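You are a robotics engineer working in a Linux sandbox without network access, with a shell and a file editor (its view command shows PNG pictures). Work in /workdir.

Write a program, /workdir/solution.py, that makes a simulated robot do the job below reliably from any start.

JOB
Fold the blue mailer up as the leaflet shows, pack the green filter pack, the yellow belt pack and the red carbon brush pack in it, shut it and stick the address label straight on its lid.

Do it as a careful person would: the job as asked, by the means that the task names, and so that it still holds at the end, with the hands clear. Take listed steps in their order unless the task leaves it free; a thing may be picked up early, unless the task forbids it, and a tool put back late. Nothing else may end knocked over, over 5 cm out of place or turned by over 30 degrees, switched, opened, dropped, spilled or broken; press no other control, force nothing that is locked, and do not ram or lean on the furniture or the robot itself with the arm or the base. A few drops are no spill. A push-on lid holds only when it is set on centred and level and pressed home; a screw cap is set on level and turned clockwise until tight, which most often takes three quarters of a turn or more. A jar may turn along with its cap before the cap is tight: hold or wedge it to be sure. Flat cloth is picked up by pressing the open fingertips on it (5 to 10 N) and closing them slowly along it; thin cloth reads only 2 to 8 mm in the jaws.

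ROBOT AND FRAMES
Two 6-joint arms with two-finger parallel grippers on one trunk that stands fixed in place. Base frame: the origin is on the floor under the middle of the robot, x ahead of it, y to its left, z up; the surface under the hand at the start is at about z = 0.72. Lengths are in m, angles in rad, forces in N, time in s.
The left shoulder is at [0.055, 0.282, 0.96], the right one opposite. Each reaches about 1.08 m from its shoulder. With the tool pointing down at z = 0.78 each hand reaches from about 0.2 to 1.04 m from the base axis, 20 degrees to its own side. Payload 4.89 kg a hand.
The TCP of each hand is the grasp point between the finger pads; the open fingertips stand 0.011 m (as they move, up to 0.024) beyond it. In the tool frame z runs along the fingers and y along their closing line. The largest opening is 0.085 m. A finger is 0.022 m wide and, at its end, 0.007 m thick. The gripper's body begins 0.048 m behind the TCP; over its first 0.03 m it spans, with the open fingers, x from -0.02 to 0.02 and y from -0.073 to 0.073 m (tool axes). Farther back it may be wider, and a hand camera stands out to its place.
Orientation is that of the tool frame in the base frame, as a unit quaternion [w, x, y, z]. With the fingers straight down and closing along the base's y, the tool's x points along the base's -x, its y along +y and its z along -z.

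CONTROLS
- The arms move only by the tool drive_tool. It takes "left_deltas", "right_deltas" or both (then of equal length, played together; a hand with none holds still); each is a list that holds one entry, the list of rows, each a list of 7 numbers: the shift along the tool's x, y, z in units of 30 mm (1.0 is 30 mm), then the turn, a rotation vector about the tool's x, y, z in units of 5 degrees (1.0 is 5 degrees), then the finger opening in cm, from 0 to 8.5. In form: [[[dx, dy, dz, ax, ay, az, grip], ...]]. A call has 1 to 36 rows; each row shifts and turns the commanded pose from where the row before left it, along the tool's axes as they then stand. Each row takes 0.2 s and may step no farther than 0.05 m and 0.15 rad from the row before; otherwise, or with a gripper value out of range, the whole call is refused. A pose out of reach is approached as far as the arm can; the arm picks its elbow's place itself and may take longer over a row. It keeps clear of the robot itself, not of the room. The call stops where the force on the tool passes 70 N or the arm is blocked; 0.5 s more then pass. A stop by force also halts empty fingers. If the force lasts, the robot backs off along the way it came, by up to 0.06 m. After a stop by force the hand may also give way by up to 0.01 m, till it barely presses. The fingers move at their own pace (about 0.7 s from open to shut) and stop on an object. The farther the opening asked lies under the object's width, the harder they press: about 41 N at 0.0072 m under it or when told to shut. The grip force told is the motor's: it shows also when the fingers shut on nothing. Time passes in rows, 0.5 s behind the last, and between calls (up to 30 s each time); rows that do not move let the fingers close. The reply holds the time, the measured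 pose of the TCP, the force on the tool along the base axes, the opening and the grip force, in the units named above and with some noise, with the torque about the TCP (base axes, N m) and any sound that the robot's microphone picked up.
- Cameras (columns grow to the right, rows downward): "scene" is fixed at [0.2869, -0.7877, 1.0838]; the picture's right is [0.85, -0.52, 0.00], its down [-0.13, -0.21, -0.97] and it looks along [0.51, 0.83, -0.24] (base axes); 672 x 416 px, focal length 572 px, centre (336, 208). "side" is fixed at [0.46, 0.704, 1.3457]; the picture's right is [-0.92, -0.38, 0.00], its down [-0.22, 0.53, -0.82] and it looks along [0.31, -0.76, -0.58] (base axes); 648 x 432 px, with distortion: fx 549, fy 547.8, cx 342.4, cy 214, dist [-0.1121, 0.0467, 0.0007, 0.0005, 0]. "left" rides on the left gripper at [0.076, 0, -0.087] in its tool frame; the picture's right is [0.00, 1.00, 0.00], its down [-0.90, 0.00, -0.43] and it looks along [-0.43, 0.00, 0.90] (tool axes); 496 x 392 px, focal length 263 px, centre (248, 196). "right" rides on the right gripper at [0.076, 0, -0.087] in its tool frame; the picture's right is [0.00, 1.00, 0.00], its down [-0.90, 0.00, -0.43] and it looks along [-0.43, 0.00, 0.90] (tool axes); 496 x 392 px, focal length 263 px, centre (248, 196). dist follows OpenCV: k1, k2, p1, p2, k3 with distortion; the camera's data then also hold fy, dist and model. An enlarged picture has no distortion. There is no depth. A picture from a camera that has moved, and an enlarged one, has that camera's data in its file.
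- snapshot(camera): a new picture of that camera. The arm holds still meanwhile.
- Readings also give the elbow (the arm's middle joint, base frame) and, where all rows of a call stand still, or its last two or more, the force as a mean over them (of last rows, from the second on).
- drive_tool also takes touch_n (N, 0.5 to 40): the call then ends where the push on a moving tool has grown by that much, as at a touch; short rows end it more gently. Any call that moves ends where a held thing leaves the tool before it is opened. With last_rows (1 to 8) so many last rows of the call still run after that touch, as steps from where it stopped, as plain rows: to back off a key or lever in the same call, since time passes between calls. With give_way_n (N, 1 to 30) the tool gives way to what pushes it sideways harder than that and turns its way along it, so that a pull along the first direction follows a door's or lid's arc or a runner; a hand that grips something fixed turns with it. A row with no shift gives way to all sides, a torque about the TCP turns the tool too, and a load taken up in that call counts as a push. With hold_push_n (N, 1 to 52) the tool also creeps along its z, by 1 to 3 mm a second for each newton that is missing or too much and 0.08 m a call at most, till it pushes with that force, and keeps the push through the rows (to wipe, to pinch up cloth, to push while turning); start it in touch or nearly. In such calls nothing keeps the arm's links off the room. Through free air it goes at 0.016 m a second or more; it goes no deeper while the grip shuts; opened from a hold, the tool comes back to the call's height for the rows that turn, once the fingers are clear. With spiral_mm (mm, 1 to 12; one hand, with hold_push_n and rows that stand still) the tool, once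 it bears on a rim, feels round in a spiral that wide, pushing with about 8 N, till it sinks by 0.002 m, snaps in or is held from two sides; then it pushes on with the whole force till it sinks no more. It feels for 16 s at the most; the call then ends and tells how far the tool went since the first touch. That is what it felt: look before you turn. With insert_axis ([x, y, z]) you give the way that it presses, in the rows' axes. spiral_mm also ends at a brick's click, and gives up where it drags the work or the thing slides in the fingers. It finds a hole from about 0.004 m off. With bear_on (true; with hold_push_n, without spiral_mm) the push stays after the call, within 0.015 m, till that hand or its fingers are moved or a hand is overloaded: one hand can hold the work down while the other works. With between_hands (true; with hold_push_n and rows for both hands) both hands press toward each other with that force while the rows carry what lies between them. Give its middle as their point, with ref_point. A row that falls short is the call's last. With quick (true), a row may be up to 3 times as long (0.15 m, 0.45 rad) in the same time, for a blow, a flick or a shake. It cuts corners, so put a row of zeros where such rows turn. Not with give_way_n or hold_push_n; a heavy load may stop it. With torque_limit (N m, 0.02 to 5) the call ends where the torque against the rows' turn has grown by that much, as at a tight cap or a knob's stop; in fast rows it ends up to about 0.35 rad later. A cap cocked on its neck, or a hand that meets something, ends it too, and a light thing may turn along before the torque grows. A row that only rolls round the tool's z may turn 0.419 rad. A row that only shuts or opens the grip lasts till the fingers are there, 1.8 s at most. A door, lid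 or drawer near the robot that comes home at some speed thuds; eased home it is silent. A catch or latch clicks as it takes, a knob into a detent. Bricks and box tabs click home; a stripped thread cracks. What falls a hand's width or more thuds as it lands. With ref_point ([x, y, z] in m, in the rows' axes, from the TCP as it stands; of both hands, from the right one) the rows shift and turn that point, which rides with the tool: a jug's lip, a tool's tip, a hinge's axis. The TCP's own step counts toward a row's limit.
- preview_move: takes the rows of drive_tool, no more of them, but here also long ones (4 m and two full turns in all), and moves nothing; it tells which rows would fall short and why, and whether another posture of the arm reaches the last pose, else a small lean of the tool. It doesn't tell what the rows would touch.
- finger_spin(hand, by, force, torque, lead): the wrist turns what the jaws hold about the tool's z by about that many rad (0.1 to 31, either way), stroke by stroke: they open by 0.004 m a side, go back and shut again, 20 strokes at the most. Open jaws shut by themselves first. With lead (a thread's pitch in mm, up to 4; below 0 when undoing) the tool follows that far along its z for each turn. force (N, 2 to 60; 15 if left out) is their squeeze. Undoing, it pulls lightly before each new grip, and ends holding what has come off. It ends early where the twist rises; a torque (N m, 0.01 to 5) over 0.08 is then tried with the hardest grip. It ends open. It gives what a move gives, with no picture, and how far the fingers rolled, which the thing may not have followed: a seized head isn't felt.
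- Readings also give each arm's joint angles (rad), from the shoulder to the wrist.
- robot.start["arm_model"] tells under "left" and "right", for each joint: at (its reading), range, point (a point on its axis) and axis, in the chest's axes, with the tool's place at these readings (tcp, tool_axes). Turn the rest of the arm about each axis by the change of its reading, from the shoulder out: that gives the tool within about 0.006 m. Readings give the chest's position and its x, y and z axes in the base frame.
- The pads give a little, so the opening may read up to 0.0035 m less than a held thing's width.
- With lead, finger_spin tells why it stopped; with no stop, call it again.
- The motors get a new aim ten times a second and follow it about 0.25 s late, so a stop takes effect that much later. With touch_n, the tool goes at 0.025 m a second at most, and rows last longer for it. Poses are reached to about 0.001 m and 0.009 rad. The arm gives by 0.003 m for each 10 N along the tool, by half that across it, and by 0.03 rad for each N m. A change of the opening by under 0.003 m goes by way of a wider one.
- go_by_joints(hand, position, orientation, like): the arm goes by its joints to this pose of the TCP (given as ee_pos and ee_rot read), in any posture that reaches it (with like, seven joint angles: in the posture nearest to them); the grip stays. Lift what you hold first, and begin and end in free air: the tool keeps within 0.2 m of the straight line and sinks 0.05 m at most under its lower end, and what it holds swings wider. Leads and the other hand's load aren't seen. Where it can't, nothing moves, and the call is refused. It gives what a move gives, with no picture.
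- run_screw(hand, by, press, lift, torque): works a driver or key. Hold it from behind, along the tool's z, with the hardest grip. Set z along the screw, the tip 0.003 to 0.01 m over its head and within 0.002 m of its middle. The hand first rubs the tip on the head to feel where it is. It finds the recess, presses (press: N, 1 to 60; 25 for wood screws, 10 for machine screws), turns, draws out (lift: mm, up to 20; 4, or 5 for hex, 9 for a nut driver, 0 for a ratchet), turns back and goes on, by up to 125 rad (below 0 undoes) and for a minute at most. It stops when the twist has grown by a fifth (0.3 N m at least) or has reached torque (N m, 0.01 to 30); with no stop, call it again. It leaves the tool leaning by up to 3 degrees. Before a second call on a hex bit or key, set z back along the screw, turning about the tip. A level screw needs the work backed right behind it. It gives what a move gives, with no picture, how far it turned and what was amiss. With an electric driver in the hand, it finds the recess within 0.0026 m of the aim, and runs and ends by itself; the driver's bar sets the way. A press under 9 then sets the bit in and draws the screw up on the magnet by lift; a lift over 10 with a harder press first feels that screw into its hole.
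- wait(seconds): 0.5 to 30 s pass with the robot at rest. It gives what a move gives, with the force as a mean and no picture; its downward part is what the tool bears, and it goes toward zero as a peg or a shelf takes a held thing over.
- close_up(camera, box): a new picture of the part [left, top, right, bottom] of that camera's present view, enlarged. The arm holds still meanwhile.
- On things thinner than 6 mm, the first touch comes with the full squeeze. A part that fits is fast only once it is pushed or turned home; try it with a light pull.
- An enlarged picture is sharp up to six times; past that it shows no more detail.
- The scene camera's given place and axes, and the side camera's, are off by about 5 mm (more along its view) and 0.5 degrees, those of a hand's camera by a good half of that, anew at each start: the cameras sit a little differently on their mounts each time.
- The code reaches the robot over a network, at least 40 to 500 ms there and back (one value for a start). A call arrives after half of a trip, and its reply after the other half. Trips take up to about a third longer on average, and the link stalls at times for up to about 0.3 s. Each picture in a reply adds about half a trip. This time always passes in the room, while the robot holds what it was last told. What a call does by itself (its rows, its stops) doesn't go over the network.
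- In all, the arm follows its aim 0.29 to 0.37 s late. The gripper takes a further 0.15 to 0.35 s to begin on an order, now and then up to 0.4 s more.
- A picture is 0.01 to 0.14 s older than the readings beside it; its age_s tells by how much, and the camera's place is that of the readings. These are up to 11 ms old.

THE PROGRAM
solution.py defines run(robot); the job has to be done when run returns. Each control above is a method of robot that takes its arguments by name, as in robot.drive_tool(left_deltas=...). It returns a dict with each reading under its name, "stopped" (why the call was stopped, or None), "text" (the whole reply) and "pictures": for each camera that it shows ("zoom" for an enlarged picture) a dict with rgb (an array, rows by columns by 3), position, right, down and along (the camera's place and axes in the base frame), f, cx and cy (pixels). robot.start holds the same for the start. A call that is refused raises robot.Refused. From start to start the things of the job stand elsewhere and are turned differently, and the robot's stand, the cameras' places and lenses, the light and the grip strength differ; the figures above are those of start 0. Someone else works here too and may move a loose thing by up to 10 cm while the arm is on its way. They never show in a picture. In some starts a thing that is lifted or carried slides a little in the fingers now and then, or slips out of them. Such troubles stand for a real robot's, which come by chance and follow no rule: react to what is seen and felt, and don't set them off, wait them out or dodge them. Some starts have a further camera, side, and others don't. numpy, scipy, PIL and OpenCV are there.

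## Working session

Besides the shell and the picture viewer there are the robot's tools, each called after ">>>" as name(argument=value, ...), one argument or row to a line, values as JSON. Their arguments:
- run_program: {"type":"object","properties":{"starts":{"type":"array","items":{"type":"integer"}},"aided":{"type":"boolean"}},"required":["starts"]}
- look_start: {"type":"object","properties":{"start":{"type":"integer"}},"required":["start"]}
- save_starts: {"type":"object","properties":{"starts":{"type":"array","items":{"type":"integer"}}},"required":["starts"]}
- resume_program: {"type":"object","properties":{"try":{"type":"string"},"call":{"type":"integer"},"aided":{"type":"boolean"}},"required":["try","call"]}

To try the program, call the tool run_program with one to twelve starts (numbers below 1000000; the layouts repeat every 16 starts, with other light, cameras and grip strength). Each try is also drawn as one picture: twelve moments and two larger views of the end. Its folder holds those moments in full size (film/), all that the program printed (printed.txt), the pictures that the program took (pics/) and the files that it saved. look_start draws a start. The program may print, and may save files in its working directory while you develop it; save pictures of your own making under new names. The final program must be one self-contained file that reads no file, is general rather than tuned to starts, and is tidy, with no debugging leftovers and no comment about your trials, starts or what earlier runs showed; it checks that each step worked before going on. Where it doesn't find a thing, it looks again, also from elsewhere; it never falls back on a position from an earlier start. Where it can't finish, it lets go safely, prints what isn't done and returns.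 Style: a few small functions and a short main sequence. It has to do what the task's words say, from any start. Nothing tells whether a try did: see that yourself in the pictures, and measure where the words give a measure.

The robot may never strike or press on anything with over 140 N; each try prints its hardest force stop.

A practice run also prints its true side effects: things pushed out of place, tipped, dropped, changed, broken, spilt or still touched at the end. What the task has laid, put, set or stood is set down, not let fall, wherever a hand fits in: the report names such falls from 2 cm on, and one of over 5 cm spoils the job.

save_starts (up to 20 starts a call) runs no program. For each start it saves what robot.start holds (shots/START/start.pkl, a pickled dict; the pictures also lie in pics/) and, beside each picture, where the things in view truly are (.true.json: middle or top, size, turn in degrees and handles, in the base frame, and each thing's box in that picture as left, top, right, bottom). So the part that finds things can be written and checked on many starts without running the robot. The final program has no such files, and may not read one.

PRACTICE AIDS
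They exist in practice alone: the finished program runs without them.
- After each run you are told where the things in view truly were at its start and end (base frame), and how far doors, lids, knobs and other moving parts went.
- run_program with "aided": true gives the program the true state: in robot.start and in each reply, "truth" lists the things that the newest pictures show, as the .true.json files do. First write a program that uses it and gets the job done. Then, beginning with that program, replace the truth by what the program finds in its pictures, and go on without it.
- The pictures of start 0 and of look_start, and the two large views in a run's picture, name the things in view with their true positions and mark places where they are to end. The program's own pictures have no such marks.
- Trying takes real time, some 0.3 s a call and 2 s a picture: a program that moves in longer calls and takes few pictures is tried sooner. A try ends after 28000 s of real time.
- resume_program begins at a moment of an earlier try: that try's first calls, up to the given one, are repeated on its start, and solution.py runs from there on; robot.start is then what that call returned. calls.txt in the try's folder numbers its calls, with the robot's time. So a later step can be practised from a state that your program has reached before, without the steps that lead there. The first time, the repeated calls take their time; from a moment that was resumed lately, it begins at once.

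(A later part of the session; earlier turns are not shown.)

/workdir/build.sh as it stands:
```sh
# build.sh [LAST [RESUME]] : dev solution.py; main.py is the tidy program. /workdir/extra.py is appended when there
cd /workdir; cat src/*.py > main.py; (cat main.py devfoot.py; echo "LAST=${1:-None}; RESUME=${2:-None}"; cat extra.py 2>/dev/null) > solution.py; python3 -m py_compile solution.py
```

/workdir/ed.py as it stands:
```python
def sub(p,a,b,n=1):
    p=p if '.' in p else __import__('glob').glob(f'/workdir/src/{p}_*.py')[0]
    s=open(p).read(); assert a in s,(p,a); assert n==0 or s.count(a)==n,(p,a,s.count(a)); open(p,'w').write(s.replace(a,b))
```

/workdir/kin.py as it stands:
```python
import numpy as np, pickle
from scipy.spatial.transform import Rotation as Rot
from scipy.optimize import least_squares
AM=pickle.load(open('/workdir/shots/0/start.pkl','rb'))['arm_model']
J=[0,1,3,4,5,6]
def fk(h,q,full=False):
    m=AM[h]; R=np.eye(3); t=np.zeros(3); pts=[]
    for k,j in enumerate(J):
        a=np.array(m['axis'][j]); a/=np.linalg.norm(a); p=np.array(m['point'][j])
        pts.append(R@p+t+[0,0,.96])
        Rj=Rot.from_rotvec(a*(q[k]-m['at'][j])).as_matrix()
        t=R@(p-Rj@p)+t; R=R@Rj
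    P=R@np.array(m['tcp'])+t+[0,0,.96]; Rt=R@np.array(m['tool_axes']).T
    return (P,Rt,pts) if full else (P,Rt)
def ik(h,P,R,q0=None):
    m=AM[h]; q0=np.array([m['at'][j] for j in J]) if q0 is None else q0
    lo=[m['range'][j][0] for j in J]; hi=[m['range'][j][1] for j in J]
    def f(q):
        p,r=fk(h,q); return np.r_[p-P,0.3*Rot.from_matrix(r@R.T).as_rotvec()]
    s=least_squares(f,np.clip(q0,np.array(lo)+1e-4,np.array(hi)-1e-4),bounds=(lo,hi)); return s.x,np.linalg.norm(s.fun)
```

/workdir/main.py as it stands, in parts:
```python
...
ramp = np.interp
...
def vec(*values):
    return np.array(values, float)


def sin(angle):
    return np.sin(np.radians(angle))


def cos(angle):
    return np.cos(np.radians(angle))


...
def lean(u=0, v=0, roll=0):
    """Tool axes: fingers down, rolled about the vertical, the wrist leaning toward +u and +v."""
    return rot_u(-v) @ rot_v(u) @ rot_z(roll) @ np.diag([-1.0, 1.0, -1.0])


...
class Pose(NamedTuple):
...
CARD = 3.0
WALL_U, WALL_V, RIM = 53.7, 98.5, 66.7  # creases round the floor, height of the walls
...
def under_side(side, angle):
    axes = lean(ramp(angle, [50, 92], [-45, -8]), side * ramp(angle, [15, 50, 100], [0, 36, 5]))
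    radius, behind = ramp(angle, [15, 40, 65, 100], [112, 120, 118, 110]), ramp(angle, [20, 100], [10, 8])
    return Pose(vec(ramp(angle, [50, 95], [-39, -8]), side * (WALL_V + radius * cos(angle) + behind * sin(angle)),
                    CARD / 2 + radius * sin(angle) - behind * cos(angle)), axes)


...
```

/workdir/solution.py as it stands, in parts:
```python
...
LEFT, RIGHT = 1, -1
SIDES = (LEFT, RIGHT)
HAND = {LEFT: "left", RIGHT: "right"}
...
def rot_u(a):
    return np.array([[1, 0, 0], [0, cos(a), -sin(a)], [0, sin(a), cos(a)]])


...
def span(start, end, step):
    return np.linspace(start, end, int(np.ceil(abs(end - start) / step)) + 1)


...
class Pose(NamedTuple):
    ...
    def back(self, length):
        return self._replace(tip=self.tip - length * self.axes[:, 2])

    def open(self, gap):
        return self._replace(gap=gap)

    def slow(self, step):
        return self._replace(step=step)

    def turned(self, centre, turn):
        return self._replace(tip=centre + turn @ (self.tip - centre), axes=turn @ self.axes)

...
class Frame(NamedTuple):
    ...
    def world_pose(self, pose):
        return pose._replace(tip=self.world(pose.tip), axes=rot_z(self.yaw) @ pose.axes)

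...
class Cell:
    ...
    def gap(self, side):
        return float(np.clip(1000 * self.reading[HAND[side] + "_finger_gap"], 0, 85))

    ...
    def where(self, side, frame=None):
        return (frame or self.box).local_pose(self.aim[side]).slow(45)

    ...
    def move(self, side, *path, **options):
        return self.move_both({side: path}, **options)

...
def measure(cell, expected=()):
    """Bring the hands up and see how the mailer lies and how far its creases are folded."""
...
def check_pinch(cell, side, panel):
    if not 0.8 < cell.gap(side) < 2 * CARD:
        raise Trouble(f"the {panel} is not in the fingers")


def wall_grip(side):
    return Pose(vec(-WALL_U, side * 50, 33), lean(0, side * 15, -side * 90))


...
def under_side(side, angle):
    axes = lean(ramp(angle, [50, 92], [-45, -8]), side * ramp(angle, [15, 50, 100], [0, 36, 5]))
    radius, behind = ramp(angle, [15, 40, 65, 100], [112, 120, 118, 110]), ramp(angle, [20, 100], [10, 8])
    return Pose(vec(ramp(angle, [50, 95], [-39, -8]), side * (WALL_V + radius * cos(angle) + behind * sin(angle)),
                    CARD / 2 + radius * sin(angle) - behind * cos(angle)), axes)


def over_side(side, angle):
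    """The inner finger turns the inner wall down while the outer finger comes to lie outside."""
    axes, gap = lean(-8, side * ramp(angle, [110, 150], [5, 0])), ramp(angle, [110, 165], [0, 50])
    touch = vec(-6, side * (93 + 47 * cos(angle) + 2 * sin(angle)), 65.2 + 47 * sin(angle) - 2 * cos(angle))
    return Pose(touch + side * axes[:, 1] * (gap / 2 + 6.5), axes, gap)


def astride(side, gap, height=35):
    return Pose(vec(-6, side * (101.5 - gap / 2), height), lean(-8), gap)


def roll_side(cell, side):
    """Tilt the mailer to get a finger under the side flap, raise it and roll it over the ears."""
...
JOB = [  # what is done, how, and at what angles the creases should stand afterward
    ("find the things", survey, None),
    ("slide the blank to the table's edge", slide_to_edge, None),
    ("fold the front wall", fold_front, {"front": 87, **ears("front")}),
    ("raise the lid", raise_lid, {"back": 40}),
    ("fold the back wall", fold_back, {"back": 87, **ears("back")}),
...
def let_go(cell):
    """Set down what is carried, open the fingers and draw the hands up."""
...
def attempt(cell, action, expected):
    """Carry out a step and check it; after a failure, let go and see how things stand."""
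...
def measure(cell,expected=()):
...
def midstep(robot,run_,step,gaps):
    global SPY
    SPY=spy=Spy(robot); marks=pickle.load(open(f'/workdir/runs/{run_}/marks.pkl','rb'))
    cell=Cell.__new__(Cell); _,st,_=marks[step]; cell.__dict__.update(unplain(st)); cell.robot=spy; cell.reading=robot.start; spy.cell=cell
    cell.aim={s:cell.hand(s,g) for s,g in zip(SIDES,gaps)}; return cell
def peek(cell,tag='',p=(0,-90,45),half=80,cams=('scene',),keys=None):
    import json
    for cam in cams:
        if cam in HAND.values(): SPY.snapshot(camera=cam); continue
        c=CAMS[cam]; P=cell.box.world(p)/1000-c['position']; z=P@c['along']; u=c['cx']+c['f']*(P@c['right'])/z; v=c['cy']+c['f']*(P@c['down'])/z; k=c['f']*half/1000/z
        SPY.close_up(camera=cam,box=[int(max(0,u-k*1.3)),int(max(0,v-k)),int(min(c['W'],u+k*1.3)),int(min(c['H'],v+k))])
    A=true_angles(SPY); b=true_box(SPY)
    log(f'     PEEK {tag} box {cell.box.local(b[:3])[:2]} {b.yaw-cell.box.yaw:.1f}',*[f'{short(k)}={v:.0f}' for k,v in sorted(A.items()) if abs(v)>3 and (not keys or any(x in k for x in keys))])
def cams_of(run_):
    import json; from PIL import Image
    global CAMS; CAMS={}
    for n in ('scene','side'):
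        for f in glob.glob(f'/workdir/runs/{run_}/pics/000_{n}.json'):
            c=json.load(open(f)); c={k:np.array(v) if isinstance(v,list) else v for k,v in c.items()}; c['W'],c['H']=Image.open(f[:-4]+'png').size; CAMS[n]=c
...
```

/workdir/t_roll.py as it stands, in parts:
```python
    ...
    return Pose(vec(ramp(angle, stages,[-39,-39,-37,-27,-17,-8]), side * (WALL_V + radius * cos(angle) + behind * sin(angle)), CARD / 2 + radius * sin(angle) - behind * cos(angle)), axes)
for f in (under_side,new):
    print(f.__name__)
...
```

```bash
cd /workdir && python3 - <<'EOF'
from ed import sub
sub('f','''    axes = lean(ramp(angle, [50, 92], [-45, -8]), side * ramp(angle, [15, 50, 100], [0, 36, 5]))
    radius, behind = ramp(angle, [15, 40, 65, 100], [112, 120, 118, 110]), ramp(angle, [20, 100], [10, 8])
    return Pose(vec(ramp(angle, [50, 95], [-39, -8]), side * (WALL_V + radius * cos(angle) + behind * sin(angle)),
                    CARD / 2 + radius * sin(angle) - behind * cos(angle)), axes)
''','''    """The fingers come from the front and keep off the flap's corner, which would catch on them."""
    u, radius, behind, forward, outward, roll = (ramp(angle, [12, 30, 50, 65, 80, 100], values) for values in (
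        [-39, -39, -37, -27, -17, -8], [110, 102, 96, 103, 110, 110], [10, 11, 12, 11, 10, 8],
        [-45, -45, -45, -36, -21, -8], [0, 18, 42, 36, 22, 5], [0, -12, -20, -20, -14, 0]))
    return Pose(vec(u, side * (WALL_V + radius * cos(angle) + behind * sin(angle)),
                    CARD / 2 + radius * sin(angle) - behind * cos(angle)), lean(forward, side * outward, side * roll))
''')
sub('t_roll.py','(under_side,new)','(under_side,)')
EOF
./build.sh; python3 t_roll.py; cat dry.py | head -60
```

```text
under_side
  12 flap  22.0 at u -48.2 r 104.7 finger [-11. -12. -24.] corner-gap  7.1 | flap  17.8 at u -48.1 r 102.1 finger [-11.  -12.  -12.5] corner-gap  7.4
  18 flap  27.5 at u -48.1 r 106.4 finger [-11. -12. -23.] corner-gap  6.6 | flap  23.6 at u -48.0 r 102.3 finger [-11.  -12.  -11.5] corner-gap  8.4
  24 flap  32.6 at u -48.0 r 107.8 finger [-11. -12. -22.] corner-gap  6.0 | flap  29.5 at u -48.2 r 102.6 finger [-11. -12. -11.] corner-gap 10.4
  30 flap  37.5 at u -48.0 r 108.7 finger [-11. -12. -21.] corner-gap  5.8 | flap  35.0 at u -48.2 r 102.5 finger [-11. -12. -10.] corner-gap 12.3
  35 flap  42.1 at u -48.2 r 111.7 finger [-11.  -12.  -21.5] corner-gap  6.0 | flap  40.4 at u -48.1 r 104.3 finger [-11. -12. -10.] corner-gap 13.5
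  41 flap  46.3 at u -48.0 r 114.0 finger [-11.  -12.  -21.5] corner-gap  6.5 | flap  45.4 at u -48.2 r 106.4 finger [-11.  -12.  -10.5] corner-gap 13.8
  47 flap  50.2 at u -48.2 r 116.0 finger [-11. -12. -22.] corner-gap  7.2 | flap  50.1 at u -48.1 r 107.8 finger [-11.  -12.  -10.5] corner-gap 14.4
  53 flap  55.2 at u -35.2 r 107.8 finger [-11. -12.  -7.] corner-gap  6.0 | flap  55.2 at u -43.2 r 107.8 finger [-11. -12.  -7.] corner-gap 12.5
  59 flap  60.9 at u -30.7 r 111.4 finger [-11. -12.  -7.] corner-gap  3.4 | flap  60.9 at u -38.7 r 111.4 finger [-11. -12.  -7.] corner-gap  6.2
  65 flap  66.5 at u -26.2 r 114.9 finger [-11. -12.  -7.] corner-gap  6.3 | flap  66.5 at u -34.2 r 114.9 finger [-11. -12.  -7.] corner-gap  4.1
  71 flap  72.4 at u -20.9 r 117.9 finger [-11. -12.  -7.] corner-gap  8.0 | flap  72.4 at u -28.9 r 117.9 finger [-11. -12.  -7.] corner-gap  6.0
  77 flap  78.2 at u -15.5 r 120.6 finger [-11. -12.  -7.] corner-gap  9.4 | flap  78.2 at u -23.5 r 120.6 finger [-11. -12.  -7.] corner-gap  7.3
  82 flap  84.0 at u -10.5 r 122.1 finger [-11. -12.  -7.] corner-gap 12.3 | flap  84.0 at u -18.5 r 122.1 finger [-11. -12.  -7.] corner-gap  7.8
  88 flap  89.8 at u  -6.3 r 122.1 finger [-11. -12.  -7.] corner-gap 14.7 | flap  89.8 at u -14.3 r 122.1 finger [-11. -12.  -7.] corner-gap 10.1
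  94 flap  95.6 at u  -2.2 r 121.8 finger [-11. -12.  -7.] corner-gap 19.0 | flap  95.6 at u -10.2 r 121.8 finger [-11. -12.  -7.] corner-gap 14.1
 100 flap 101.8 at u -19.9 r 118.3 finger [ 11. -12.  -7.] corner-gap 24.4 | flap 101.8 at u -27.9 r 118.3 finger [ 11. -12.  -7.] corner-gap 18.9
"""offline: planner + reach/joint check with the true layouts"""
import sys, pickle, numpy as np
exec(open('/workdir/main.py').read())
import kin, lay
np.set_printoptions(precision=0, suppress=True, linewidth=200)
import json, glob
def truth(s):
    th,O,R=lay.layout(s); F=lambda n,dz,dy=0:Frame(*(np.array(th[n]['centre'][:2])*1000),dz,wrap(th[n]['yaw']+dy))
    return F('blue mailer',720,90),F('address label',795,90),{n.split()[0]:F(n,720) for n in ('green filter pack','red carbon brush pack','yellow belt pack')}
class Fake:
    Refused=Exception
    def __init__(s,n):
        s.start=pickle.load(open(f'/workdir/shots/{n}/start.pkl','rb')); s.st=dict(s.start); s.st['text']=''; s.rows=0; s.issues={}
        s.q={h:np.array(s.st[h+'_joint angles'])[kin.J] for h in ('left','right')}; s.step=''; s.near={}
    def drive_tool(s,**k):
        for h in ('left','right'):
            if h+'_deltas' not in k: continue
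            p=np.array(s.st[h+'_ee_pos']); R=Rotation.from_quat(np.roll(s.st[h+'_ee_rot'],-1)).as_matrix(); rows=k[h+'_deltas'][0]
            for i,r in enumerate(rows):
                assert np.linalg.norm(r[:3])*30<=50 and np.linalg.norm(r[3:6])*5<=8.59 and 0<=r[6]<=8.5,r
                p=p+R@np.array(r[:3])*.03; R=R@Rotation.from_rotvec(np.radians(np.array(r[3:6])*5)).as_matrix()
                if i%3==2 or i==len(rows)-1:
                    q,e=kin.ik(h,p,R,s.q[h]); m=kin.AM[h]['range']; s.q[h]=q
                    mar=[min(q[a]-m[j][0],m[j][1]-q[a]) for a,j in enumerate(kin.J)]
                    if e>0.002 and len(sys.argv)==2: print(s.step,h,p*1000,R[:,2]*100,round(e*1000))
                    if e>0.002: s.issues[s.step,h[0],f'j{np.argmin(mar)}']=max(round(e*1000),s.issues.get((s.step,h[0],f'j{np.argmin(mar)}'),0))
                    elif abs(np.sin(q[4]))<0.25: s.issues[s.step,h[0],'sing']=min(round(abs(np.degrees(np.arcsin(np.sin(q[4]))))),s.issues.get((s.step,h[0],'sing'),99))
            s.st[h+'_ee_pos']=p; s.st[h+'_ee_rot']=np.roll(Rotation.from_matrix(R).as_quat(),1); g=r[6]*10
            s.st[h+'_finger_gap']=(g+9 if g in(41,27,33) else max(g,2))/1000
        s.rows+=len(rows)+3; s.st['stopped']=None; return dict(s.st)
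def go(n,full=True):
    global calibrate,measure,find_pack,find_label,rake
    f=Fake(n); c=Cell(f); c.box,c.label,c.packs=truth(n); packs=dict(c.packs); label=c.label
    tabs=pickle.load(open('/workdir/tables.pkl','rb')); c.table=Frame(*tabs[n]); Cell.views=lambda s,*a,**k:[]
    def measure(cell,e=None): look_round(cell,0,cell.box); cell.angles.update(e or {}); cell.box=cell.box._replace(z=720)
    calibrate=lambda *a:0; find_pack=lambda v,col,z,a:c.packs[col] or packs[col]; find_label=lambda *a:label
    g=workplace(c); way=glide(c.box,g,10)
    feeder=c.label.world([(u,v,0) for u in span(-35,107,15) for v in span(-60,60,15)]); P=np.vstack([p.world(flat_face(*PACKS[k][:2])) for k,p in c.packs.items()])
    o=f'{n} goal {np.array(g)[[0,1,3]]} shift {c.table.local(g[:3])[:2]-c.table.local(c.box[:3])[:2]} turn {g.yaw-c.box.yaw:.0f} clear {np.array([min(clearance(x,BLANK,feeder) for x in way),clearance(g,ELBOWROOM,feeder),min(clearance(x,BLANK,P) for x in way),clearance(g,BLANK,P)])}'
    if full:
        for w in (0,1,2): f.step=0; look_round(c,w,c.box._replace(yaw=c.table.yaw))
        for i,(name,step,e) in list(enumerate(JOB))[1:]: f.step=i; step(c); e is None or measure(c,e)
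        o+=f' t={f.rows*.2:.0f} raked {[k for k in packs if np.hypot(*np.subtract(packs[k][:2],c.packs[k][:2]))>5]} '+' '.join(f'{a}{b}-{d}:{v}' for (a,b,d),v in f.issues.items())
    return o
if __name__=='__main__':
    from multiprocessing import Pool
    print(*Pool(2).map(go,[int(a) for a in sys.argv[1:]] or range(16)),sep='\n')
```

```bash
cd /workdir && sed -n '/STEP 3 /,/STEP 4/p' runs/069_start21/log.txt | grep -v "look_round\|measure>" | cut -c1-200; sed -n '/STEP 3 /,/STEP 4/p' runs/069_start22/log.txt | grep -v "look_round\|measure>" | cut -c1-200;  grep "out of reach" runs/069_start23/log.txt; grep -A3 "^45\b" runs/069_start23/calls.txt | cut -c1-400 | head
```

```text
STEP 3 raise the lid (call 60)
#61 t=113 attempt>raise_lid:775 L[242.9 134.4 113.7] F[ 0.1 -0.1 -0.4] g0.1
#62 t=119 raise_lid>grip_wall:730 R[-54.1 -48.5  33.4] F[-0.4  0.5  0.3] g2.7
#63 t=121 raise_lid>tilt:742 R[-53.7 -62.8  65.4] F[-0.5  0.2 -0.2] g2.7
#64 t=124 attempt>raise_lid:778 L[242.7  64.5  24.9] F[-0.5 -0.9 -0.1] g0.1
#65 t=126 raise_lid>tilt:742 R[-50.9 -50.4  46. ] F[-1.7 -6.5 25.6] g2.7
#66 t=129 raise_lid>release_wall:736 R[-54.2 -67.4 103.4] F[-0.7  0.5  1.2] g34.9
#67 t=134 raise_lid>hold_down:699 R[ -7.7 -18.4   5.1] F[-4.3 -2.3 22. ] g83.9
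#68 t=139 attempt>raise_lid:782 L[ 53.2  57.7 183.6] F[ 0.3 -0.9  0.1] g0.1 R[ -7.6 -18.4   5.1] F[-3.9 -2.5 22.5] g83.9
#69 t=143 attempt>raise_lid:783 L[140.3 200.4 164.4] F[-0.6 -0.4  0.1] g0.1 R[ -7.5 -18.1   5.1] F[-2.9 -2.6 21.1] g83.6
#70 t=144 raise_lid>rise:703 R[ -6.5 -18.7  32.9] F[ 0.1 -0.1  0.7] g79.2 stopped in row 3 (right hand): the held thing left the tool; the commanded pose is now the measured one
#71 t=146 raise_lid>rise:703 R[ -8.9 -19.3  91.9] F[-0.6  0.5  0.2] g79.2
   measure 0.89 moved [ 3.6 -0.5] -0.1 z 719.6 ERR [-0.8  0.2] 0.1 F=89/89 B=-0/0 | 
   NOTE Trouble: the back crease stands at -0 degrees
#79 t=161 attempt>let_go:1284 L[-44.9 191.3 370.6] F[-0.7  0.8 -0.1] g85.0
#80 t=164 attempt>let_go:1284 R[ -45.  -189.2  368.8] F[0.2 0.1 0.6] g85.0
   measure 0.88 moved [-0.2 -0. ] 0.0 z 719.6 ERR [-0.7  0.2] 0.1 F=89/89 B=-0/0 | 
#88 t=178 attempt>raise_lid:775 L[241.2 133.9 113.1] F[-0.1  0.   0.2] g0.0
#89 t=184 raise_lid>grip_wall:730 R[-52.6 -49.9  33.9] F[ 1.2  1.2 -0.6] g2.8
#90 t=186 raise_lid>tilt:742 R[-51.2 -62.6  67. ] F[ 0.5 -0.4 -0.4] g2.8
#91 t=189 attempt>raise_lid:778 L[241.8  63.6  26.8] F[-0.1 -0.3 -0.7] g0.0
#92 t=191 raise_lid>tilt:742 R[-51.1 -49.3  33.8] F[-1.3 -0.8  2.1] g3.4
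#93 t=193 raise_lid>release_wall:736 R[-52.1 -67.6 102.5] F[-0.  -0.3  0.8] g34.9
#94 t=199 raise_lid>hold_down:699 R[ -3.9 -18.3   5.5] F[-0.5 -2.1 22.5] g83.6
#95 t=204 attempt>raise_lid:782 L[ 52.8  56.2 184.4] F[0.7 0.6 0.4] g0.0 R[ -3.7 -18.7   5.4] F[ 0.7 -3.  23. ] g83.6
#96 t=208 attempt>raise_lid:783 L[139.5 201.4 162.3] F[1.1 0.5 0.1] g0.0 R[ -3.7 -18.7   5.4] F[-0.1 -2.8 22.5] g83.6
#97 t=209 raise_lid>rise:703 R[ -4.5 -19.7  23.5] F[ 0.7 -0.5 -0.8] g79.0 stopped in row 3 (right hand): the held thing left the tool; the commanded pose is now the measured one
#98 t=210 raise_lid>rise:703 R[-10.3 -20.8  94.5] F[ 0.1 -0.2 -0.7] g80.6
   measure 0.84 moved [ 3.4 -2.7] -3.6 z 719.6 ERR [-1.3  0.5] 0.0 F=89/88 B=41/41 | 
   real 305
STEP 4 fold the back wall (call 105)
STEP 3 raise the lid (call 59)
#60 t=108 attempt>raise_lid:775 L[243.4 135.2 117.6] F[-0.6 -0.1 -0.3] g0.2
#61 t=113 raise_lid>grip_wall:730 R[-51.8 -50.5  32.7] F[ 0.5 -0.5 -0.6] g2.7
#62 t=116 raise_lid>tilt:742 R[-52.2 -65.7  64.9] F[ 0.6 -0.2  0.4] g2.7
#63 t=118 attempt>raise_lid:778 L[242.   65.2  25.7] F[-0.1 -0.   0.1] g0.2
#64 t=120 raise_lid>tilt:742 R[-52.9 -51.   33.2] F[-0.3 -0.7 -0.8] g3.1
#65 t=122 raise_lid>release_wall:736 R[-53.2 -69.6 101.9] F[0.3 0.8 0. ] g34.6
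#66 t=128 raise_lid>hold_down:699 R[ -6.4 -20.6   5. ] F[-2.6 -0.5 21.5] g83.8
#67 t=132 attempt>raise_lid:782 L[ 53.3  55.7 182.9] F[0.5 0.8 0. ] g0.2 R[ -5.7 -21.3   4.9] F[-0.4 -2.9 21.3] g83.8
#68 t=136 attempt>raise_lid:783 L[137.5 199.4 163.8] F[-0.8 -0.3  0.9] g0.2 R[ -5.7 -21.2   4.9] F[-1.3 -2.2 21.8] g83.8
#69 t=137 raise_lid>rise:703 R[ -3.9 -22.   32.5] F[0.8 0.1 0.2] g79.1 stopped in row 3 (right hand): the held thing left the tool; the commanded pose is now the measured one
#70 t=139 raise_lid>rise:703 R[-10.5 -19.   94.9] F[ 0.6 -0.1  1.1] g79.8
   measure 0.79 moved [ 4.6 -6.1] -3.4 z 719.9 ERR [-1.3 -0.6] -0.0 F=86/85 B=41/40 | 
   real 218
STEP 4 fold the back wall (call 77)
#45 t=90 attempt>fold_front:758 L[65.7 24.6  9.4] F[-2.7 -3.7 26.7] g68.9 R[-148.5  -48.9   -8.7] F[ 0.5 -0.   0.5] g0.4 right hand out of reach, approached as far as the arm can: row 16 (row 16: the arm would meet the robot's body
45 90.2 s drive_tool
46 96.4 s drive_tool
47 99.1 s drive_tool
48 100.9 s drive_tool
```

```bash
cd /workdir && python3 - <<'EOF'
from ed import sub
sub('f','[0, 18, 42, 36, 22, 5]','[0, 18, 44, 40, 25, 5]')
sub('f','''    cell.move(side, *[under_side(side, angle) for angle in span(12, 100, 5)],
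              *[over_side(side, angle) for angle in span(110, 180, 5)], rest=2)


def regain_side(cell, side):
    """Straddle a rolled side flap that has sprung open, and bring it upright."""
    poses = [astride(side, 50, 48).turned(vec(0, side * WALL_V, 0), rot_u(side * (angle - 90)))
             for angle in span(cell.angles[HAND[side] + " outer"] - 10, 90, 5)]
    cell.move(side, poses[0].back(70), *[pose.slow(10) for pose in poses], rest=1)
''','''    cell.move(side, *[under_side(side, angle) for angle in span(12, 100, 5)])
    check_pinch(cell, -side, "front wall")
    cell.move(side, *[over_side(side, angle) for angle in span(110, 180, 5)], rest=2)


def regain_side(cell, side, outer, bend):
    """Bring a side flap upright that was partly or wholly rolled and has sprung open."""
    rolling = [over_side(side, angle) for angle in span(90 + bend, 180, 5)] if bend < 80 else [astride(side, 50, 48)]
    raising = [rolling[0].turned(vec(0, side * WALL_V, 0), rot_u(side * (angle - 90))) for angle in span(outer - 12, 90, 5)]
    cell.move(side, raising[0].back(70), *[pose.slow(10) for pose in raising], *rolling, rest=1)
''')
sub('f','''    (regain_side if outer > 30 and top + inner > 80 else roll_side)(cell, side)
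''','''    if outer > 25 and top + inner > 20:
        regain_side(cell, side, outer, top + inner)
    else:
        roll_side(cell, side)
''')
sub('f','''        if cell.gap(side) < 11:
''','''        if cell.gap(side) < 2 * CARD:
            break
        if cell.gap(side) < 11:
''')
sub('z','''    for side in SIDES:
        pose = cell.where(side, base)''','''    for side in sorted(SIDES, key=lambda side: 0.8 < cell.gap(side) < 12):
        pose = cell.where(side, base)''')
sub('z','''open the fingers and draw the hands up."""''','''open the fingers and draw the hands up, one that holds card last."""''')
EOF
cat > exp.py <<'EOF'
def run(robot):
    cell=midstep(robot,'069_start18',8,(0,0)); cams_of('069_start18'); side=LEFT
    cell.aim={side:cell.box.world_pose(under_side(side,12)),-side:cell.box.world_pose(wall_grip(-side))}
    cams=['side']
    def pk(t): peek(cell,t,p=(0,130,70),half=110,cams=cams,keys=('left','back','front','lid'))
    cell.move(side, *[under_side(side, angle) for angle in span(12, 100, 5)]); pk(100)
    cell.move(side, *[over_side(side, angle) for angle in span(110, 180, 5)], rest=2); pk(180)
    E=JOB[8][2]
    let_go(cell); measure(cell,E)
    cell.angles['back']=90
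    attempt(cell,JOB[8][1],E)
EOF
./build.sh; cat exp.py >> solution.py
```

```text
(no output)
```

>>> resume_program(
  try="069_start18",
  call=153,
  aided=true,
)

```text
start 18: the program ran to its end; ended at 448 s after 34 calls; force stops 0; side effects: none; picture: runs/072_start18/film.png
truly, at the start (base frame, m): blue mailer middle [0.745, 0.058, 0.721], turned -127.0 degrees; green filter pack middle [0.79, 0.37, 0.729], turned 119.0 degrees; blue mailer inside top [0.748, 0.055, 0.723], turned -127.0 degrees; yellow belt pack middle [0.92, 0.256, 0.728], turned 121.0 degrees; red carbon brush pack middle [1.009, 0.125, 0.729], turned -59.0 degrees; address label middle [0.83, -0.299, 0.795], turned -95.0 degrees; blue mailer right inner wall middle [0.625, -0.101, 0.721], turned to 0.0 degrees (shut 90.0, open 0.0); blue mailer right wall top middle [0.646, -0.074, 0.721], turned to 0.0 degrees (shut 90.0, open 0.0); blue mailer right back ear middle [0.74, -0.087, 0.721], turned to 0.0 degrees (shut 90.0, open 0.0); blue mailer right outer wall middle [0.667, -0.046, 0.721], turned to -0.0 degrees (shut 90.0, open 0.0); blue mailer right lid wing middle [0.813, -0.132, 0.721], turned to 0.0 degrees (shut 90.0, open 0.0); blue mailer right front ear middle [0.607, 0.013, 0.721], turned to -0.0 degrees (shut 90.0, open 0.0); label feeder middle [0.878, -0.303, 0.757], turned -95.0 degrees; blue mailer back wall middle [0.813, 0.006, 0.721], turned to -0.0 degrees (shut 90.0, open 0.0); blue mailer lid middle [0.879, -0.044, 0.721], turned to -0.0 degrees (shut 90.0, open 0.0); blue mailer left front ear middle [0.75, 0.202, 0.721], turned to -0.0 degrees (shut 90.0, open 0.0)
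truly, at the end (base frame, m): blue mailer middle [0.704, 0.062, 0.721], turned -99.0 degrees; green filter pack middle [0.79, 0.37, 0.729], turned 119.0 degrees; blue mailer inside top [0.708, 0.061, 0.723], turned -99.0 degrees; yellow belt pack middle [0.92, 0.256, 0.728], turned 121.0 degrees; red carbon brush pack middle [1.009, 0.125, 0.729], turned -59.0 degrees; address label middle [0.83, -0.299, 0.795], turned -95.0 degrees; blue mailer right lid wing middle [0.738, -0.055, 0.837], turned to 0.6 degrees (shut 90.0, open 0.0); blue mailer left lid wing middle [0.771, 0.163, 0.837], turned to 0.0 degrees (shut 90.0, open 0.0); blue mailer tuck flap middle [0.751, 0.055, 0.916], turned to 1.0 degrees (shut 90.0, open 0.0); blue mailer right wall top middle [0.689, -0.032, 0.785], turned to 88.4 degrees (shut 90.0, open 0.0); blue mailer left wall top middle [0.718, 0.156, 0.784], turned to 93.1 degrees (shut 90.0, open 0.0); blue mailer left front ear middle [0.688, 0.161, 0.752], turned to 89.5 degrees (shut 90.0, open 0.0); blue mailer right front ear middle [0.66, -0.028, 0.752], turned to 89.5 degrees (shut 90.0, open 0.0); blue mailer left outer wall middle [0.718, 0.159, 0.753], turned to 89.6 degrees (shut 90.0, open 0.0); blue mailer right outer wall middle [0.689, -0.035, 0.753], turned to 89.6 degrees (shut 90.0, open 0.0); blue mailer right inner wall middle [0.69, -0.028, 0.754], turned to 90.9 degrees (shut 90.0, open 0.0)
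truly, parts that move: blue mailer right inner wall turns from 90 (shut) to 0 (open) degrees: 0 at the start, 0 to 95.1 on the way, 90.9 at the end; blue mailer right wall top turns from 90 (shut) to 0 (open) degrees: 0 at the start, 0 to 89.5 on the way, 88.4 at the end; blue mailer right back ear turns from 90 (shut) to 0 (open) degrees: 0 at the start, 0 to 90 on the way, 89.5 at the end; blue mailer right outer wall turns from 90 (shut) to 0 (open) degrees: -0 at the start, -0 to 90.4 on the way, 89.6 at the end; blue mailer right lid wing turns from 90 (shut) to 0 (open) degrees: 0 at the start, 0 to 0.6 on the way, 0.6 at the end; blue mailer right front ear turns from 90 (shut) to 0 (open) degrees: -0 at the start, -0 to 90 on the way, 89.5 at the end; blue mailer back wall turns from 90 (shut) to 0 (open) degrees: -0 at the start, -0 to 90.7 on the way, 90.6 at the end; blue mailer lid turns from 90 (shut) to 0 (open) degrees: -0 at the start, -0 to 1.2 on the way, 1.1 at the end
```

```bash
cd /workdir && R=$(ls -d runs/* | tail -1); grep -v "look_round\|measure>" $R/log.txt | cut -c1-200
```

```text
#1 t=371 <module>>run:1447 L[ -8.8  88.9 112.5] F[-0.7  2.1  0.2] g0.0
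     PEEK 100 box [1.7 0.2] -0.6 B=91 F=90 LBE=90 LFE=91 LI=10 LO=90 LT=12
#3 t=375 <module>>run:1448 L[-7.5 78.7 68.2] F[-0.7  0.5  1. ] g50.0
     PEEK 180 box [1.7 0.2] 0.1 B=91 F=90 LBE=90 LFE=91 LI=11 LO=90 LT=80
#5 t=379 run>let_go:1292 L[-11.1  79.9 182.4] F[-0.   0.2 -0.3] g80.3
#6 t=382 run>let_go:1292 R[-51.6 -56.1 147.1] F[0.  0.  0.5] g32.6
   measure 0.87 moved [ 2.1 -0. ] -0.3 z 719.9 ERR [-0.3  0.2] -0.3 F=90/89 B=92/91 LO=54/50 LT=-24/42 LI=64/1 | 
#14 t=400 lock_side>grip_wall:730 R[-53.7 -49.7  31.1] F[ 0.4 -0.5  0.2] g2.9
#15 t=408 lock_side>regain_side:873 L[-5.5 78.  93. ] F[-0.5 -0.4  0.6] g30.7
#16 t=410 lock_side>regain_side:873 L[-5.4 77.8 66.4] F[-0.3 -1.5  1.1] g50.4
#17 t=416 lock_side>pinch_side:880 L[-5.  93.5 34.9] F[ 0.5 -5.6  1.1] g16.8
#18 t=420 lock_side>pinch_side:883 L[-5.  95.9 35.7] F[-0.  -2.4  4. ] g9.0
#19 t=422 lock_side>pinch_side:887 L[-4.5 95.5 34.1] F[-6.2 -0.9 27.6] g9.6 heard: click, click
#20 t=424 lock_side>pinch_side:888 L[-5.7 89.2 77.6] F[-0.5 -0.2  0.3] g24.7
#21 t=426 lock_side>seat_side:895 L[-5.1 94.2 77.7] F[-0.  -0.5 -0.5] g0.1
#22 t=429 lock_side>seat_side:897 L[-6.4 93.5 66.6] F[-6.  -0.8 24.2] g0.1
#23 t=430 lock_side>seat_side:898 L[-16.9 134.9 135.5] F[-0.4  0.4 -0.2] g0.1
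#24 t=432 lock_side>release_wall:736 R[-52.3 -66.6 101.5] F[0.2 0.3 0.2] g35.1
#25 t=436 lock_side>seat_side:895 R[ -5.5 -95.   80.1] F[-0.4  0.2  0.6] g0.0
#26 t=438 lock_side>seat_side:897 R[ -5.7 -92.7  67. ] F[-4.1  0.6 24.3] g0.0
#27 t=440 lock_side>seat_side:898 R[ -15.1 -132.8  134.6] F[ 0.8 -0.3 -1. ] g0.0
   measure 0.88 moved [ 0.3 -0.1] -0.1 z 719.9 ERR [0.4 0.5] -0.2 F=89/89 B=91/91 LO=88/90 LT=90/93 LI=90/-99 | 
```

```bash
cd /workdir && ./build.sh
```

```text
(no output)
```

>>> run_program(
  starts=[24,25,26,28],
  aided=true,
)

```text
start 24: the program ran to its end; ended at 257 s after 127 calls; force stops 0; side effects: none; picture: runs/073_start24/film.png
truly, at the start (base frame, m): blue mailer middle [0.763, 0.055, 0.721], turned -96.0 degrees; green filter pack middle [0.76, 0.425, 0.729], turned -19.0 degrees; blue mailer inside top [0.767, 0.055, 0.723], turned -96.0 degrees; yellow belt pack middle [1.048, 0.378, 0.728], turned -108.0 degrees; red carbon brush pack middle [0.964, 0.283, 0.729], turned 45.0 degrees; address label middle [1.009, -0.247, 0.795], turned -79.0 degrees; blue mailer right front ear middle [0.668, -0.054, 0.721], turned to -0.0 degrees (shut 90.0, open 0.0); blue mailer right wall top middle [0.747, -0.109, 0.721], turned to 0.0 degrees (shut 90.0, open 0.0); blue mailer right outer wall middle [0.75, -0.074, 0.721], turned to -0.0 degrees (shut 90.0, open 0.0); blue mailer right inner wall middle [0.743, -0.143, 0.721], turned to 0.0 degrees (shut 90.0, open 0.0); blue mailer front wall middle [0.679, 0.064, 0.721], turned to -0.0 degrees (shut 90.0, open 0.0); blue mailer right back ear middle [0.834, -0.071, 0.721], turned to 0.0 degrees (shut 90.0, open 0.0); blue mailer back wall middle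 [0.848, 0.047, 0.721], turned to -0.0 degrees (shut 90.0, open 0.0); blue mailer left front ear middle [0.692, 0.182, 0.721], turned to -0.0 degrees (shut 90.0, open 0.0); blue mailer right lid wing middle [0.92, -0.072, 0.721], turned to 0.0 degrees (shut 90.0, open 0.0); blue mailer left outer wall middle [0.777, 0.185, 0.721], turned to -0.0 degrees (shut 90.0, open 0.0)
truly, at the end (base frame, m): blue mailer middle [0.747, -0.001, 0.722], turned -93.0 degrees; green filter pack middle [0.76, 0.425, 0.729], turned -19.0 degrees; blue mailer inside top [0.751, -0.001, 0.723], turned -93.0 degrees; yellow belt pack middle [1.048, 0.378, 0.728], turned -108.0 degrees; red carbon brush pack middle [0.964, 0.283, 0.729], turned 45.0 degrees; address label middle [1.009, -0.247, 0.795], turned -79.0 degrees; blue mailer right front ear middle [0.68, -0.115, 0.751], turned to -13.3 degrees (shut 90.0, open 0.0); blue mailer left front ear middle [0.691, 0.12, 0.751], turned to -13.3 degrees (shut 90.0, open 0.0); blue mailer left inner wall middle [0.756, 0.198, 0.722], turned to -0.4 degrees (shut 90.0, open 0.0); blue mailer right inner wall middle [0.737, -0.199, 0.723], turned to 1.0 degrees (shut 90.0, open 0.0); blue mailer left wall top middle [0.754, 0.164, 0.722], turned to -0.2 degrees (shut 90.0, open 0.0); blue mailer right wall top middle [0.739, -0.165, 0.722], turned to 1.0 degrees (shut 90.0, open 0.0); blue mailer right outer wall middle [0.741, -0.13, 0.722], turned to 0.3 degrees (shut 90.0, open 0.0); blue mailer left outer wall middle [0.753, 0.129, 0.722], turned to 0.6 degrees (shut 90.0, open 0.0); blue mailer front wall middle [0.691, 0.002, 0.753], turned to 86.0 degrees (shut 90.0, open 0.0); blue mailer right back ear middle [0.825, -0.123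, 0.722], turned to 0.6 degrees (shut 90.0, open 0.0)
truly, parts that move: blue mailer right front ear turns from 90 (shut) to 0 (open) degrees: -0 at the start, -30.4 to -0 on the way, -13.3 at the end; blue mailer right wall top turns from 90 (shut) to 0 (open) degrees: 0 at the start, 0 to 3.5 on the way, 1 at the end; blue mailer right outer wall turns from 90 (shut) to 0 (open) degrees: -0 at the start, -0.1 to 7.1 on the way, 0.3 at the end; blue mailer right inner wall turns from 90 (shut) to 0 (open) degrees: 0 at the start, 0 to 3 on the way, 1 at the end; blue mailer front wall turns from 90 (shut) to 0 (open) degrees: -0 at the start, -0 to 147.7 on the way, 86 at the end; blue mailer right back ear turns from 90 (shut) to 0 (open) degrees: 0 at the start, 0 to 0.7 on the way, 0.6 at the end; blue mailer back wall turns from 90 (shut) to 0 (open) degrees: -0 at the start, -0.5 to 1.7 on the way, 0 at the end; blue mailer left front ear turns from 90 (shut) to 0 (open) degrees: -0 at the start, -30.4 to -0 on the way, -13.3 at the end
failed at 3 raise the lid

start 25: the program ran to its end; ended at 532 s after 204 calls; force stops 0; side effects: none; picture: runs/073_start25/film.png
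truly, at the start (base frame, m): blue mailer middle [0.727, -0.053, 0.721], turned -99.0 degrees; green filter pack middle [0.745, 0.25, 0.729], turned 58.0 degrees; blue mailer inside top [0.731, -0.053, 0.723], turned -99.0 degrees; yellow belt pack middle [0.892, 0.246, 0.728], turned -66.0 degrees; red carbon brush pack middle [1.005, 0.091, 0.729], turned -131.0 degrees; address label middle [0.909, -0.394, 0.795], turned -77.0 degrees; blue mailer right front ear middle [0.626, -0.156, 0.721], turned to -0.0 degrees (shut 90.0, open 0.0); blue mailer right inner wall middle [0.696, -0.249, 0.721], turned to 0.0 degrees (shut 90.0, open 0.0); blue mailer right wall top middle [0.701, -0.216, 0.721], turned to 0.0 degrees (shut 90.0, open 0.0); blue mailer right outer wall middle [0.707, -0.181, 0.721], turned to -0.0 degrees (shut 90.0, open 0.0); blue mailer left inner wall middle [0.759, 0.144, 0.721], turned to 0.0 degrees (shut 90.0, open 0.0); blue mailer front wall middle [0.644, -0.039, 0.721], turned to -0.0 degrees (shut 90.0, open 0.0); blue mailer left front ear middle [0.664, 0.078, 0.721], turned to -0.0 degrees (shut 90.0, open 0.0); blue mailer right back ear middle [0.791, -0.183, 0.721], turned to 0.0 degrees (shut 90.0, open 0.0); blue mailer left wall top middle [0.754, 0.11, 0.721], turned to 0.0 degrees (shut 90.0, open 0.0); blue mailer left outer wall middle [0.748, 0.076, 0.721], turned to -0.0 degrees (shut 90.0, open 0.0)
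truly, at the end (base frame, m): blue mailer middle [0.704, -0.065, 0.721], turned -91.0 degrees; green filter pack middle [0.745, 0.25, 0.729], turned 58.0 degrees; blue mailer inside top [0.708, -0.065, 0.723], turned -91.0 degrees; yellow belt pack middle [0.892, 0.246, 0.728], turned -66.0 degrees; red carbon brush pack middle [1.005, 0.091, 0.729], turned -131.0 degrees; address label middle [0.909, -0.394, 0.795], turned -77.0 degrees; blue mailer right lid wing middle [0.762, -0.176, 0.836], turned to 4.4 degrees (shut 90.0, open 0.0); blue mailer left lid wing middle [0.769, 0.044, 0.836], turned to 0.0 degrees (shut 90.0, open 0.0); blue mailer right inner wall middle [0.7, -0.187, 0.785], turned to 82.4 degrees (shut 90.0, open 0.0); blue mailer tuck flap middle [0.771, -0.067, 0.916], turned to 1.0 degrees (shut 90.0, open 0.0); blue mailer right wall top middle [0.7, -0.212, 0.766], turned to 26.0 degrees (shut 90.0, open 0.0); blue mailer right front ear middle [0.67, -0.159, 0.752], turned to 89.4 degrees (shut 90.0, open 0.0); blue mailer left front ear middle [0.675, 0.029, 0.752], turned to 94.2 degrees (shut 90.0, open 0.0); blue mailer right outer wall middle [0.7, -0.187, 0.742], turned to 40.7 degrees (shut 90.0, open 0.0); blue mailer right back ear middle [0.734, -0.161, 0.754], turned to 89.2 degrees (shut 90.0, open 0.0); blue mailer left back ear middle [0.739, 0.03, 0.754], turned to 89.1 degrees (shut 90.0, open 0.0)
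truly, parts that move: blue mailer right front ear turns from 90 (shut) to 0 (open) degrees: -0 at the start, -41.4 to 162.7 on the way, 89.4 at the end; blue mailer right inner wall turns from 90 (shut) to 0 (open) degrees: 0 at the start, 0 to 138.6 on the way, 82.4 at the end; blue mailer right wall top turns from 90 (shut) to 0 (open) degrees: 0 at the start, -0.4 to 83.5 on the way, 26 at the end; blue mailer right outer wall turns from 90 (shut) to 0 (open) degrees: -0 at the start, -0 to 90.5 on the way, 40.7 at the end; blue mailer left inner wall turns from 90 (shut) to 0 (open) degrees: 0 at the start, 0 to 0.3 on the way, 0.2 at the end; blue mailer front wall turns from 90 (shut) to 0 (open) degrees: -0 at the start, -0 to 150.4 on the way, 88.3 at the end; blue mailer left front ear turns from 90 (shut) to 0 (open) degrees: -0 at the start, -41.4 to 167 on the way, 94.2 at the end; blue mailer right back ear turns from 90 (shut) to 0 (open) degrees: 0 at the start, -33.1 to 158.6 on the way, 89.2 at the end
failed at 7 lock the right wall

start 26: the program ran to its end; ended at 893 s after 329 calls; force stops 0; side effects: none; picture: runs/073_start26/film.png
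truly, at the start (base frame, m): blue mailer middle [0.719, 0.02, 0.721], turned -109.0 degrees; green filter pack middle [0.855, 0.32, 0.729], turned 134.0 degrees; blue mailer inside top [0.723, 0.019, 0.723], turned -109.0 degrees; yellow belt pack middle [0.98, 0.279, 0.728], turned 146.0 degrees; red carbon brush pack middle [0.911, 0.192, 0.729], turned 151.0 degrees; address label middle [1.002, -0.314, 0.795], turned -104.0 degrees; blue mailer right inner wall middle [0.654, -0.168, 0.721], turned to 0.0 degrees (shut 90.0, open 0.0); blue mailer right wall top middle [0.665, -0.135, 0.721], turned to 0.0 degrees (shut 90.0, open 0.0); blue mailer right back ear middle [0.759, -0.119, 0.721], turned to 0.0 degrees (shut 90.0, open 0.0); blue mailer right outer wall middle [0.676, -0.102, 0.721], turned to -0.0 degrees (shut 90.0, open 0.0); blue mailer right lid wing middle [0.842, -0.139, 0.721], turned to 0.0 degrees (shut 90.0, open 0.0); blue mailer right front ear middle [0.601, -0.064, 0.721], turned to -0.0 degrees (shut 90.0, open 0.0); blue mailer left front ear middle [0.68, 0.16, 0.721], turned to -0.0 degrees (shut 90.0, open 0.0); blue mailer back wall middle [0.8, -0.008, 0.721], turned to -0.0 degrees (shut 90.0, open 0.0); blue mailer left inner wall middle [0.785, 0.208, 0.721], turned to 0.0 degrees (shut 90.0, open 0.0); blue mailer lid middle [0.878, -0.035, 0.721], turned to -0.0 degrees (shut 90.0, open 0.0)
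truly, at the end (base frame, m): blue mailer middle [0.702, -0.022, 0.721], turned -92.0 degrees; green filter pack middle [0.705, -0.076, 0.732], turned 177.0 degrees; blue mailer inside top [0.706, -0.022, 0.723], turned -92.0 degrees; yellow belt pack middle [0.703, -0.013, 0.731], turned 178.0 degrees; red carbon brush pack middle [0.707, 0.04, 0.732], turned 178.0 degrees; address label middle [0.704, -0.041, 0.784], turned -92.0 degrees; blue mailer right wall top middle [0.699, -0.117, 0.784], turned to 92.5 degrees (shut 90.0, open 0.0); blue mailer left wall top middle [0.706, 0.073, 0.784], turned to 92.5 degrees (shut 90.0, open 0.0); blue mailer right lid wing middle [0.7, -0.108, 0.759], turned to 91.0 degrees (shut 90.0, open 0.0); blue mailer right front ear middle [0.669, -0.116, 0.752], turned to 89.5 degrees (shut 90.0, open 0.0); blue mailer right outer wall middle [0.699, -0.12, 0.753], turned to 89.6 degrees (shut 90.0, open 0.0); blue mailer right inner wall middle [0.699, -0.113, 0.753], turned to 86.8 degrees (shut 90.0, open 0.0); blue mailer left front ear middle [0.675, 0.074, 0.752], turned to 89.5 degrees (shut 90.0, open 0.0); blue mailer left outer wall middle [0.706, 0.077, 0.753], turned to 89.6 degrees (shut 90.0, open 0.0); blue mailer left lid wing middle [0.707, 0.063, 0.759], turned to 95.0 degrees (shut 90.0, open 0.0); blue mailer left inner wall middle [0.706, 0.07, 0.753], turned to 86.9 degrees (shut 90.0, open 0.0)
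truly, parts that move: blue mailer right inner wall turns from 90 (shut) to 0 (open) degrees: 0 at the start, 0 to 109.8 on the way, 86.8 at the end; blue mailer right wall top turns from 90 (shut) to 0 (open) degrees: 0 at the start, -0.3 to 94.1 on the way, 92.5 at the end; blue mailer right back ear turns from 90 (shut) to 0 (open) degrees: 0 at the start, -33.2 to 155.7 on the way, 89.5 at the end; blue mailer right outer wall turns from 90 (shut) to 0 (open) degrees: -0 at the start, -0 to 90.5 on the way, 89.6 at the end; blue mailer right lid wing turns from 90 (shut) to 0 (open) degrees: 0 at the start, 0 to 160.6 on the way, 91 at the end; blue mailer right front ear turns from 90 (shut) to 0 (open) degrees: -0 at the start, -45.7 to 164.6 on the way, 89.5 at the end; blue mailer left front ear turns from 90 (shut) to 0 (open) degrees: -0 at the start, -45.7 to 165 on the way, 89.5 at the end; blue mailer back wall turns from 90 (shut) to 0 (open) degrees: -0 at the start, -0 to 149.8 on the way, 91.1 at the end

start 28: the program ran to its end; ended at 515 s after 235 calls; force stops 0; side effects: spares mailer front is still touched; picture: runs/073_start28/film.png
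truly, at the start (base frame, m): blue mailer middle [0.576, -0.161, 0.721], turned -57.0 degrees; green filter pack middle [0.604, 0.23, 0.729], turned -31.0 degrees; blue mailer inside top [0.579, -0.158, 0.723], turned -57.0 degrees; yellow belt pack middle [0.575, 0.094, 0.728], turned 116.0 degrees; red carbon brush pack middle [0.346, 0.036, 0.729], turned 64.0 degrees; address label middle [0.873, -0.241, 0.795], turned -62.0 degrees; blue mailer right inner wall middle [0.686, -0.327, 0.721], turned to 0.0 degrees (shut 90.0, open 0.0); blue mailer right wall top middle [0.667, -0.298, 0.721], turned to 0.0 degrees (shut 90.0, open 0.0); blue mailer right outer wall middle [0.648, -0.269, 0.721], turned to -0.0 degrees (shut 90.0, open 0.0); blue mailer right front ear middle [0.571, -0.306, 0.721], turned to -0.0 degrees (shut 90.0, open 0.0); blue mailer left lid wing middle [0.656, 0.024, 0.721], turned to 0.0 degrees (shut 90.0, open 0.0); blue mailer right back ear middle [0.711, -0.214, 0.721], turned to 0.0 degrees (shut 90.0, open 0.0); blue mailer left back ear middle [0.581, -0.016, 0.721], turned to 0.0 degrees (shut 90.0, open 0.0); blue mailer left inner wall middle [0.467, 0.006, 0.721], turned to 0.0 degrees (shut 90.0, open 0.0); leaflet middle [0.87, 0.077, 0.869], turned -44.0 degrees; blue mailer left wall top middle [0.485, -0.023, 0.721], turned to 0.0 degrees (shut 90.0, open 0.0)
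truly, at the end (base frame, m): blue mailer middle [0.569, -0.219, 0.723], turned -52.0 degrees; green filter pack middle [0.604, 0.23, 0.729], turned -31.0 degrees; blue mailer inside top [0.572, -0.216, 0.724], turned -52.0 degrees; yellow belt pack middle [0.575, 0.094, 0.728], turned 116.0 degrees; red carbon brush pack middle [0.346, 0.036, 0.729], turned 64.0 degrees; address label middle [0.873, -0.241, 0.795], turned -62.0 degrees; blue mailer front wall middle [0.527, -0.252, 0.754], turned to 90.0 degrees (shut 90.0, open 0.0); blue mailer right front ear middle [0.604, -0.312, 0.752], turned to 89.5 degrees (shut 90.0, open 0.0); blue mailer right wall top middle [0.628, -0.294, 0.785], turned to 89.6 degrees (shut 90.0, open 0.0); blue mailer right inner wall middle [0.626, -0.291, 0.754], turned to 89.8 degrees (shut 90.0, open 0.0); blue mailer right outer wall middle [0.63, -0.296, 0.753], turned to 89.6 degrees (shut 90.0, open 0.0); blue mailer right back ear middle [0.651, -0.275, 0.751], turned to 89.5 degrees (shut 90.0, open 0.0); blue mailer back wall middle [0.61, -0.186, 0.754], turned to 90.8 degrees (shut 90.0, open 0.0); blue mailer lid middle [0.609, -0.188, 0.837], turned to 1.3 degrees (shut 90.0, open 0.0); blue mailer right lid wing middle [0.678, -0.275, 0.836], turned to 0.6 degrees (shut 90.0, open 0.0); blue mailer left front ear middle [0.488, -0.165, 0.754], turned to 95.3 degrees (shut 90.0, open 0.0)
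truly, parts that move: blue mailer right inner wall turns from 90 (shut) to 0 (open) degrees: 0 at the start, 0 to 108.9 on the way, 89.8 at the end; blue mailer right wall top turns from 90 (shut) to 0 (open) degrees: 0 at the start, -0.4 to 96.1 on the way, 89.6 at the end; blue mailer right outer wall turns from 90 (shut) to 0 (open) degrees: -0 at the start, -0.1 to 90.5 on the way, 89.6 at the end; blue mailer right front ear turns from 90 (shut) to 0 (open) degrees: -0 at the start, -47.9 to 169.3 on the way, 89.5 at the end; blue mailer left lid wing turns from 90 (shut) to 0 (open) degrees: 0 at the start, 0 to 0.1 on the way, 0.1 at the end; blue mailer right back ear turns from 90 (shut) to 0 (open) degrees: 0 at the start, -34.7 to 157 on the way, 89.5 at the end; blue mailer left back ear turns from 90 (shut) to 0 (open) degrees: 0 at the start, -32.4 to 155.8 on the way, 88.3 at the end; blue mailer left inner wall turns from 90 (shut) to 0 (open) degrees: 0 at the start, 0 to 0 on the way, -0 at the end
failed at 8 lock the left wall
```

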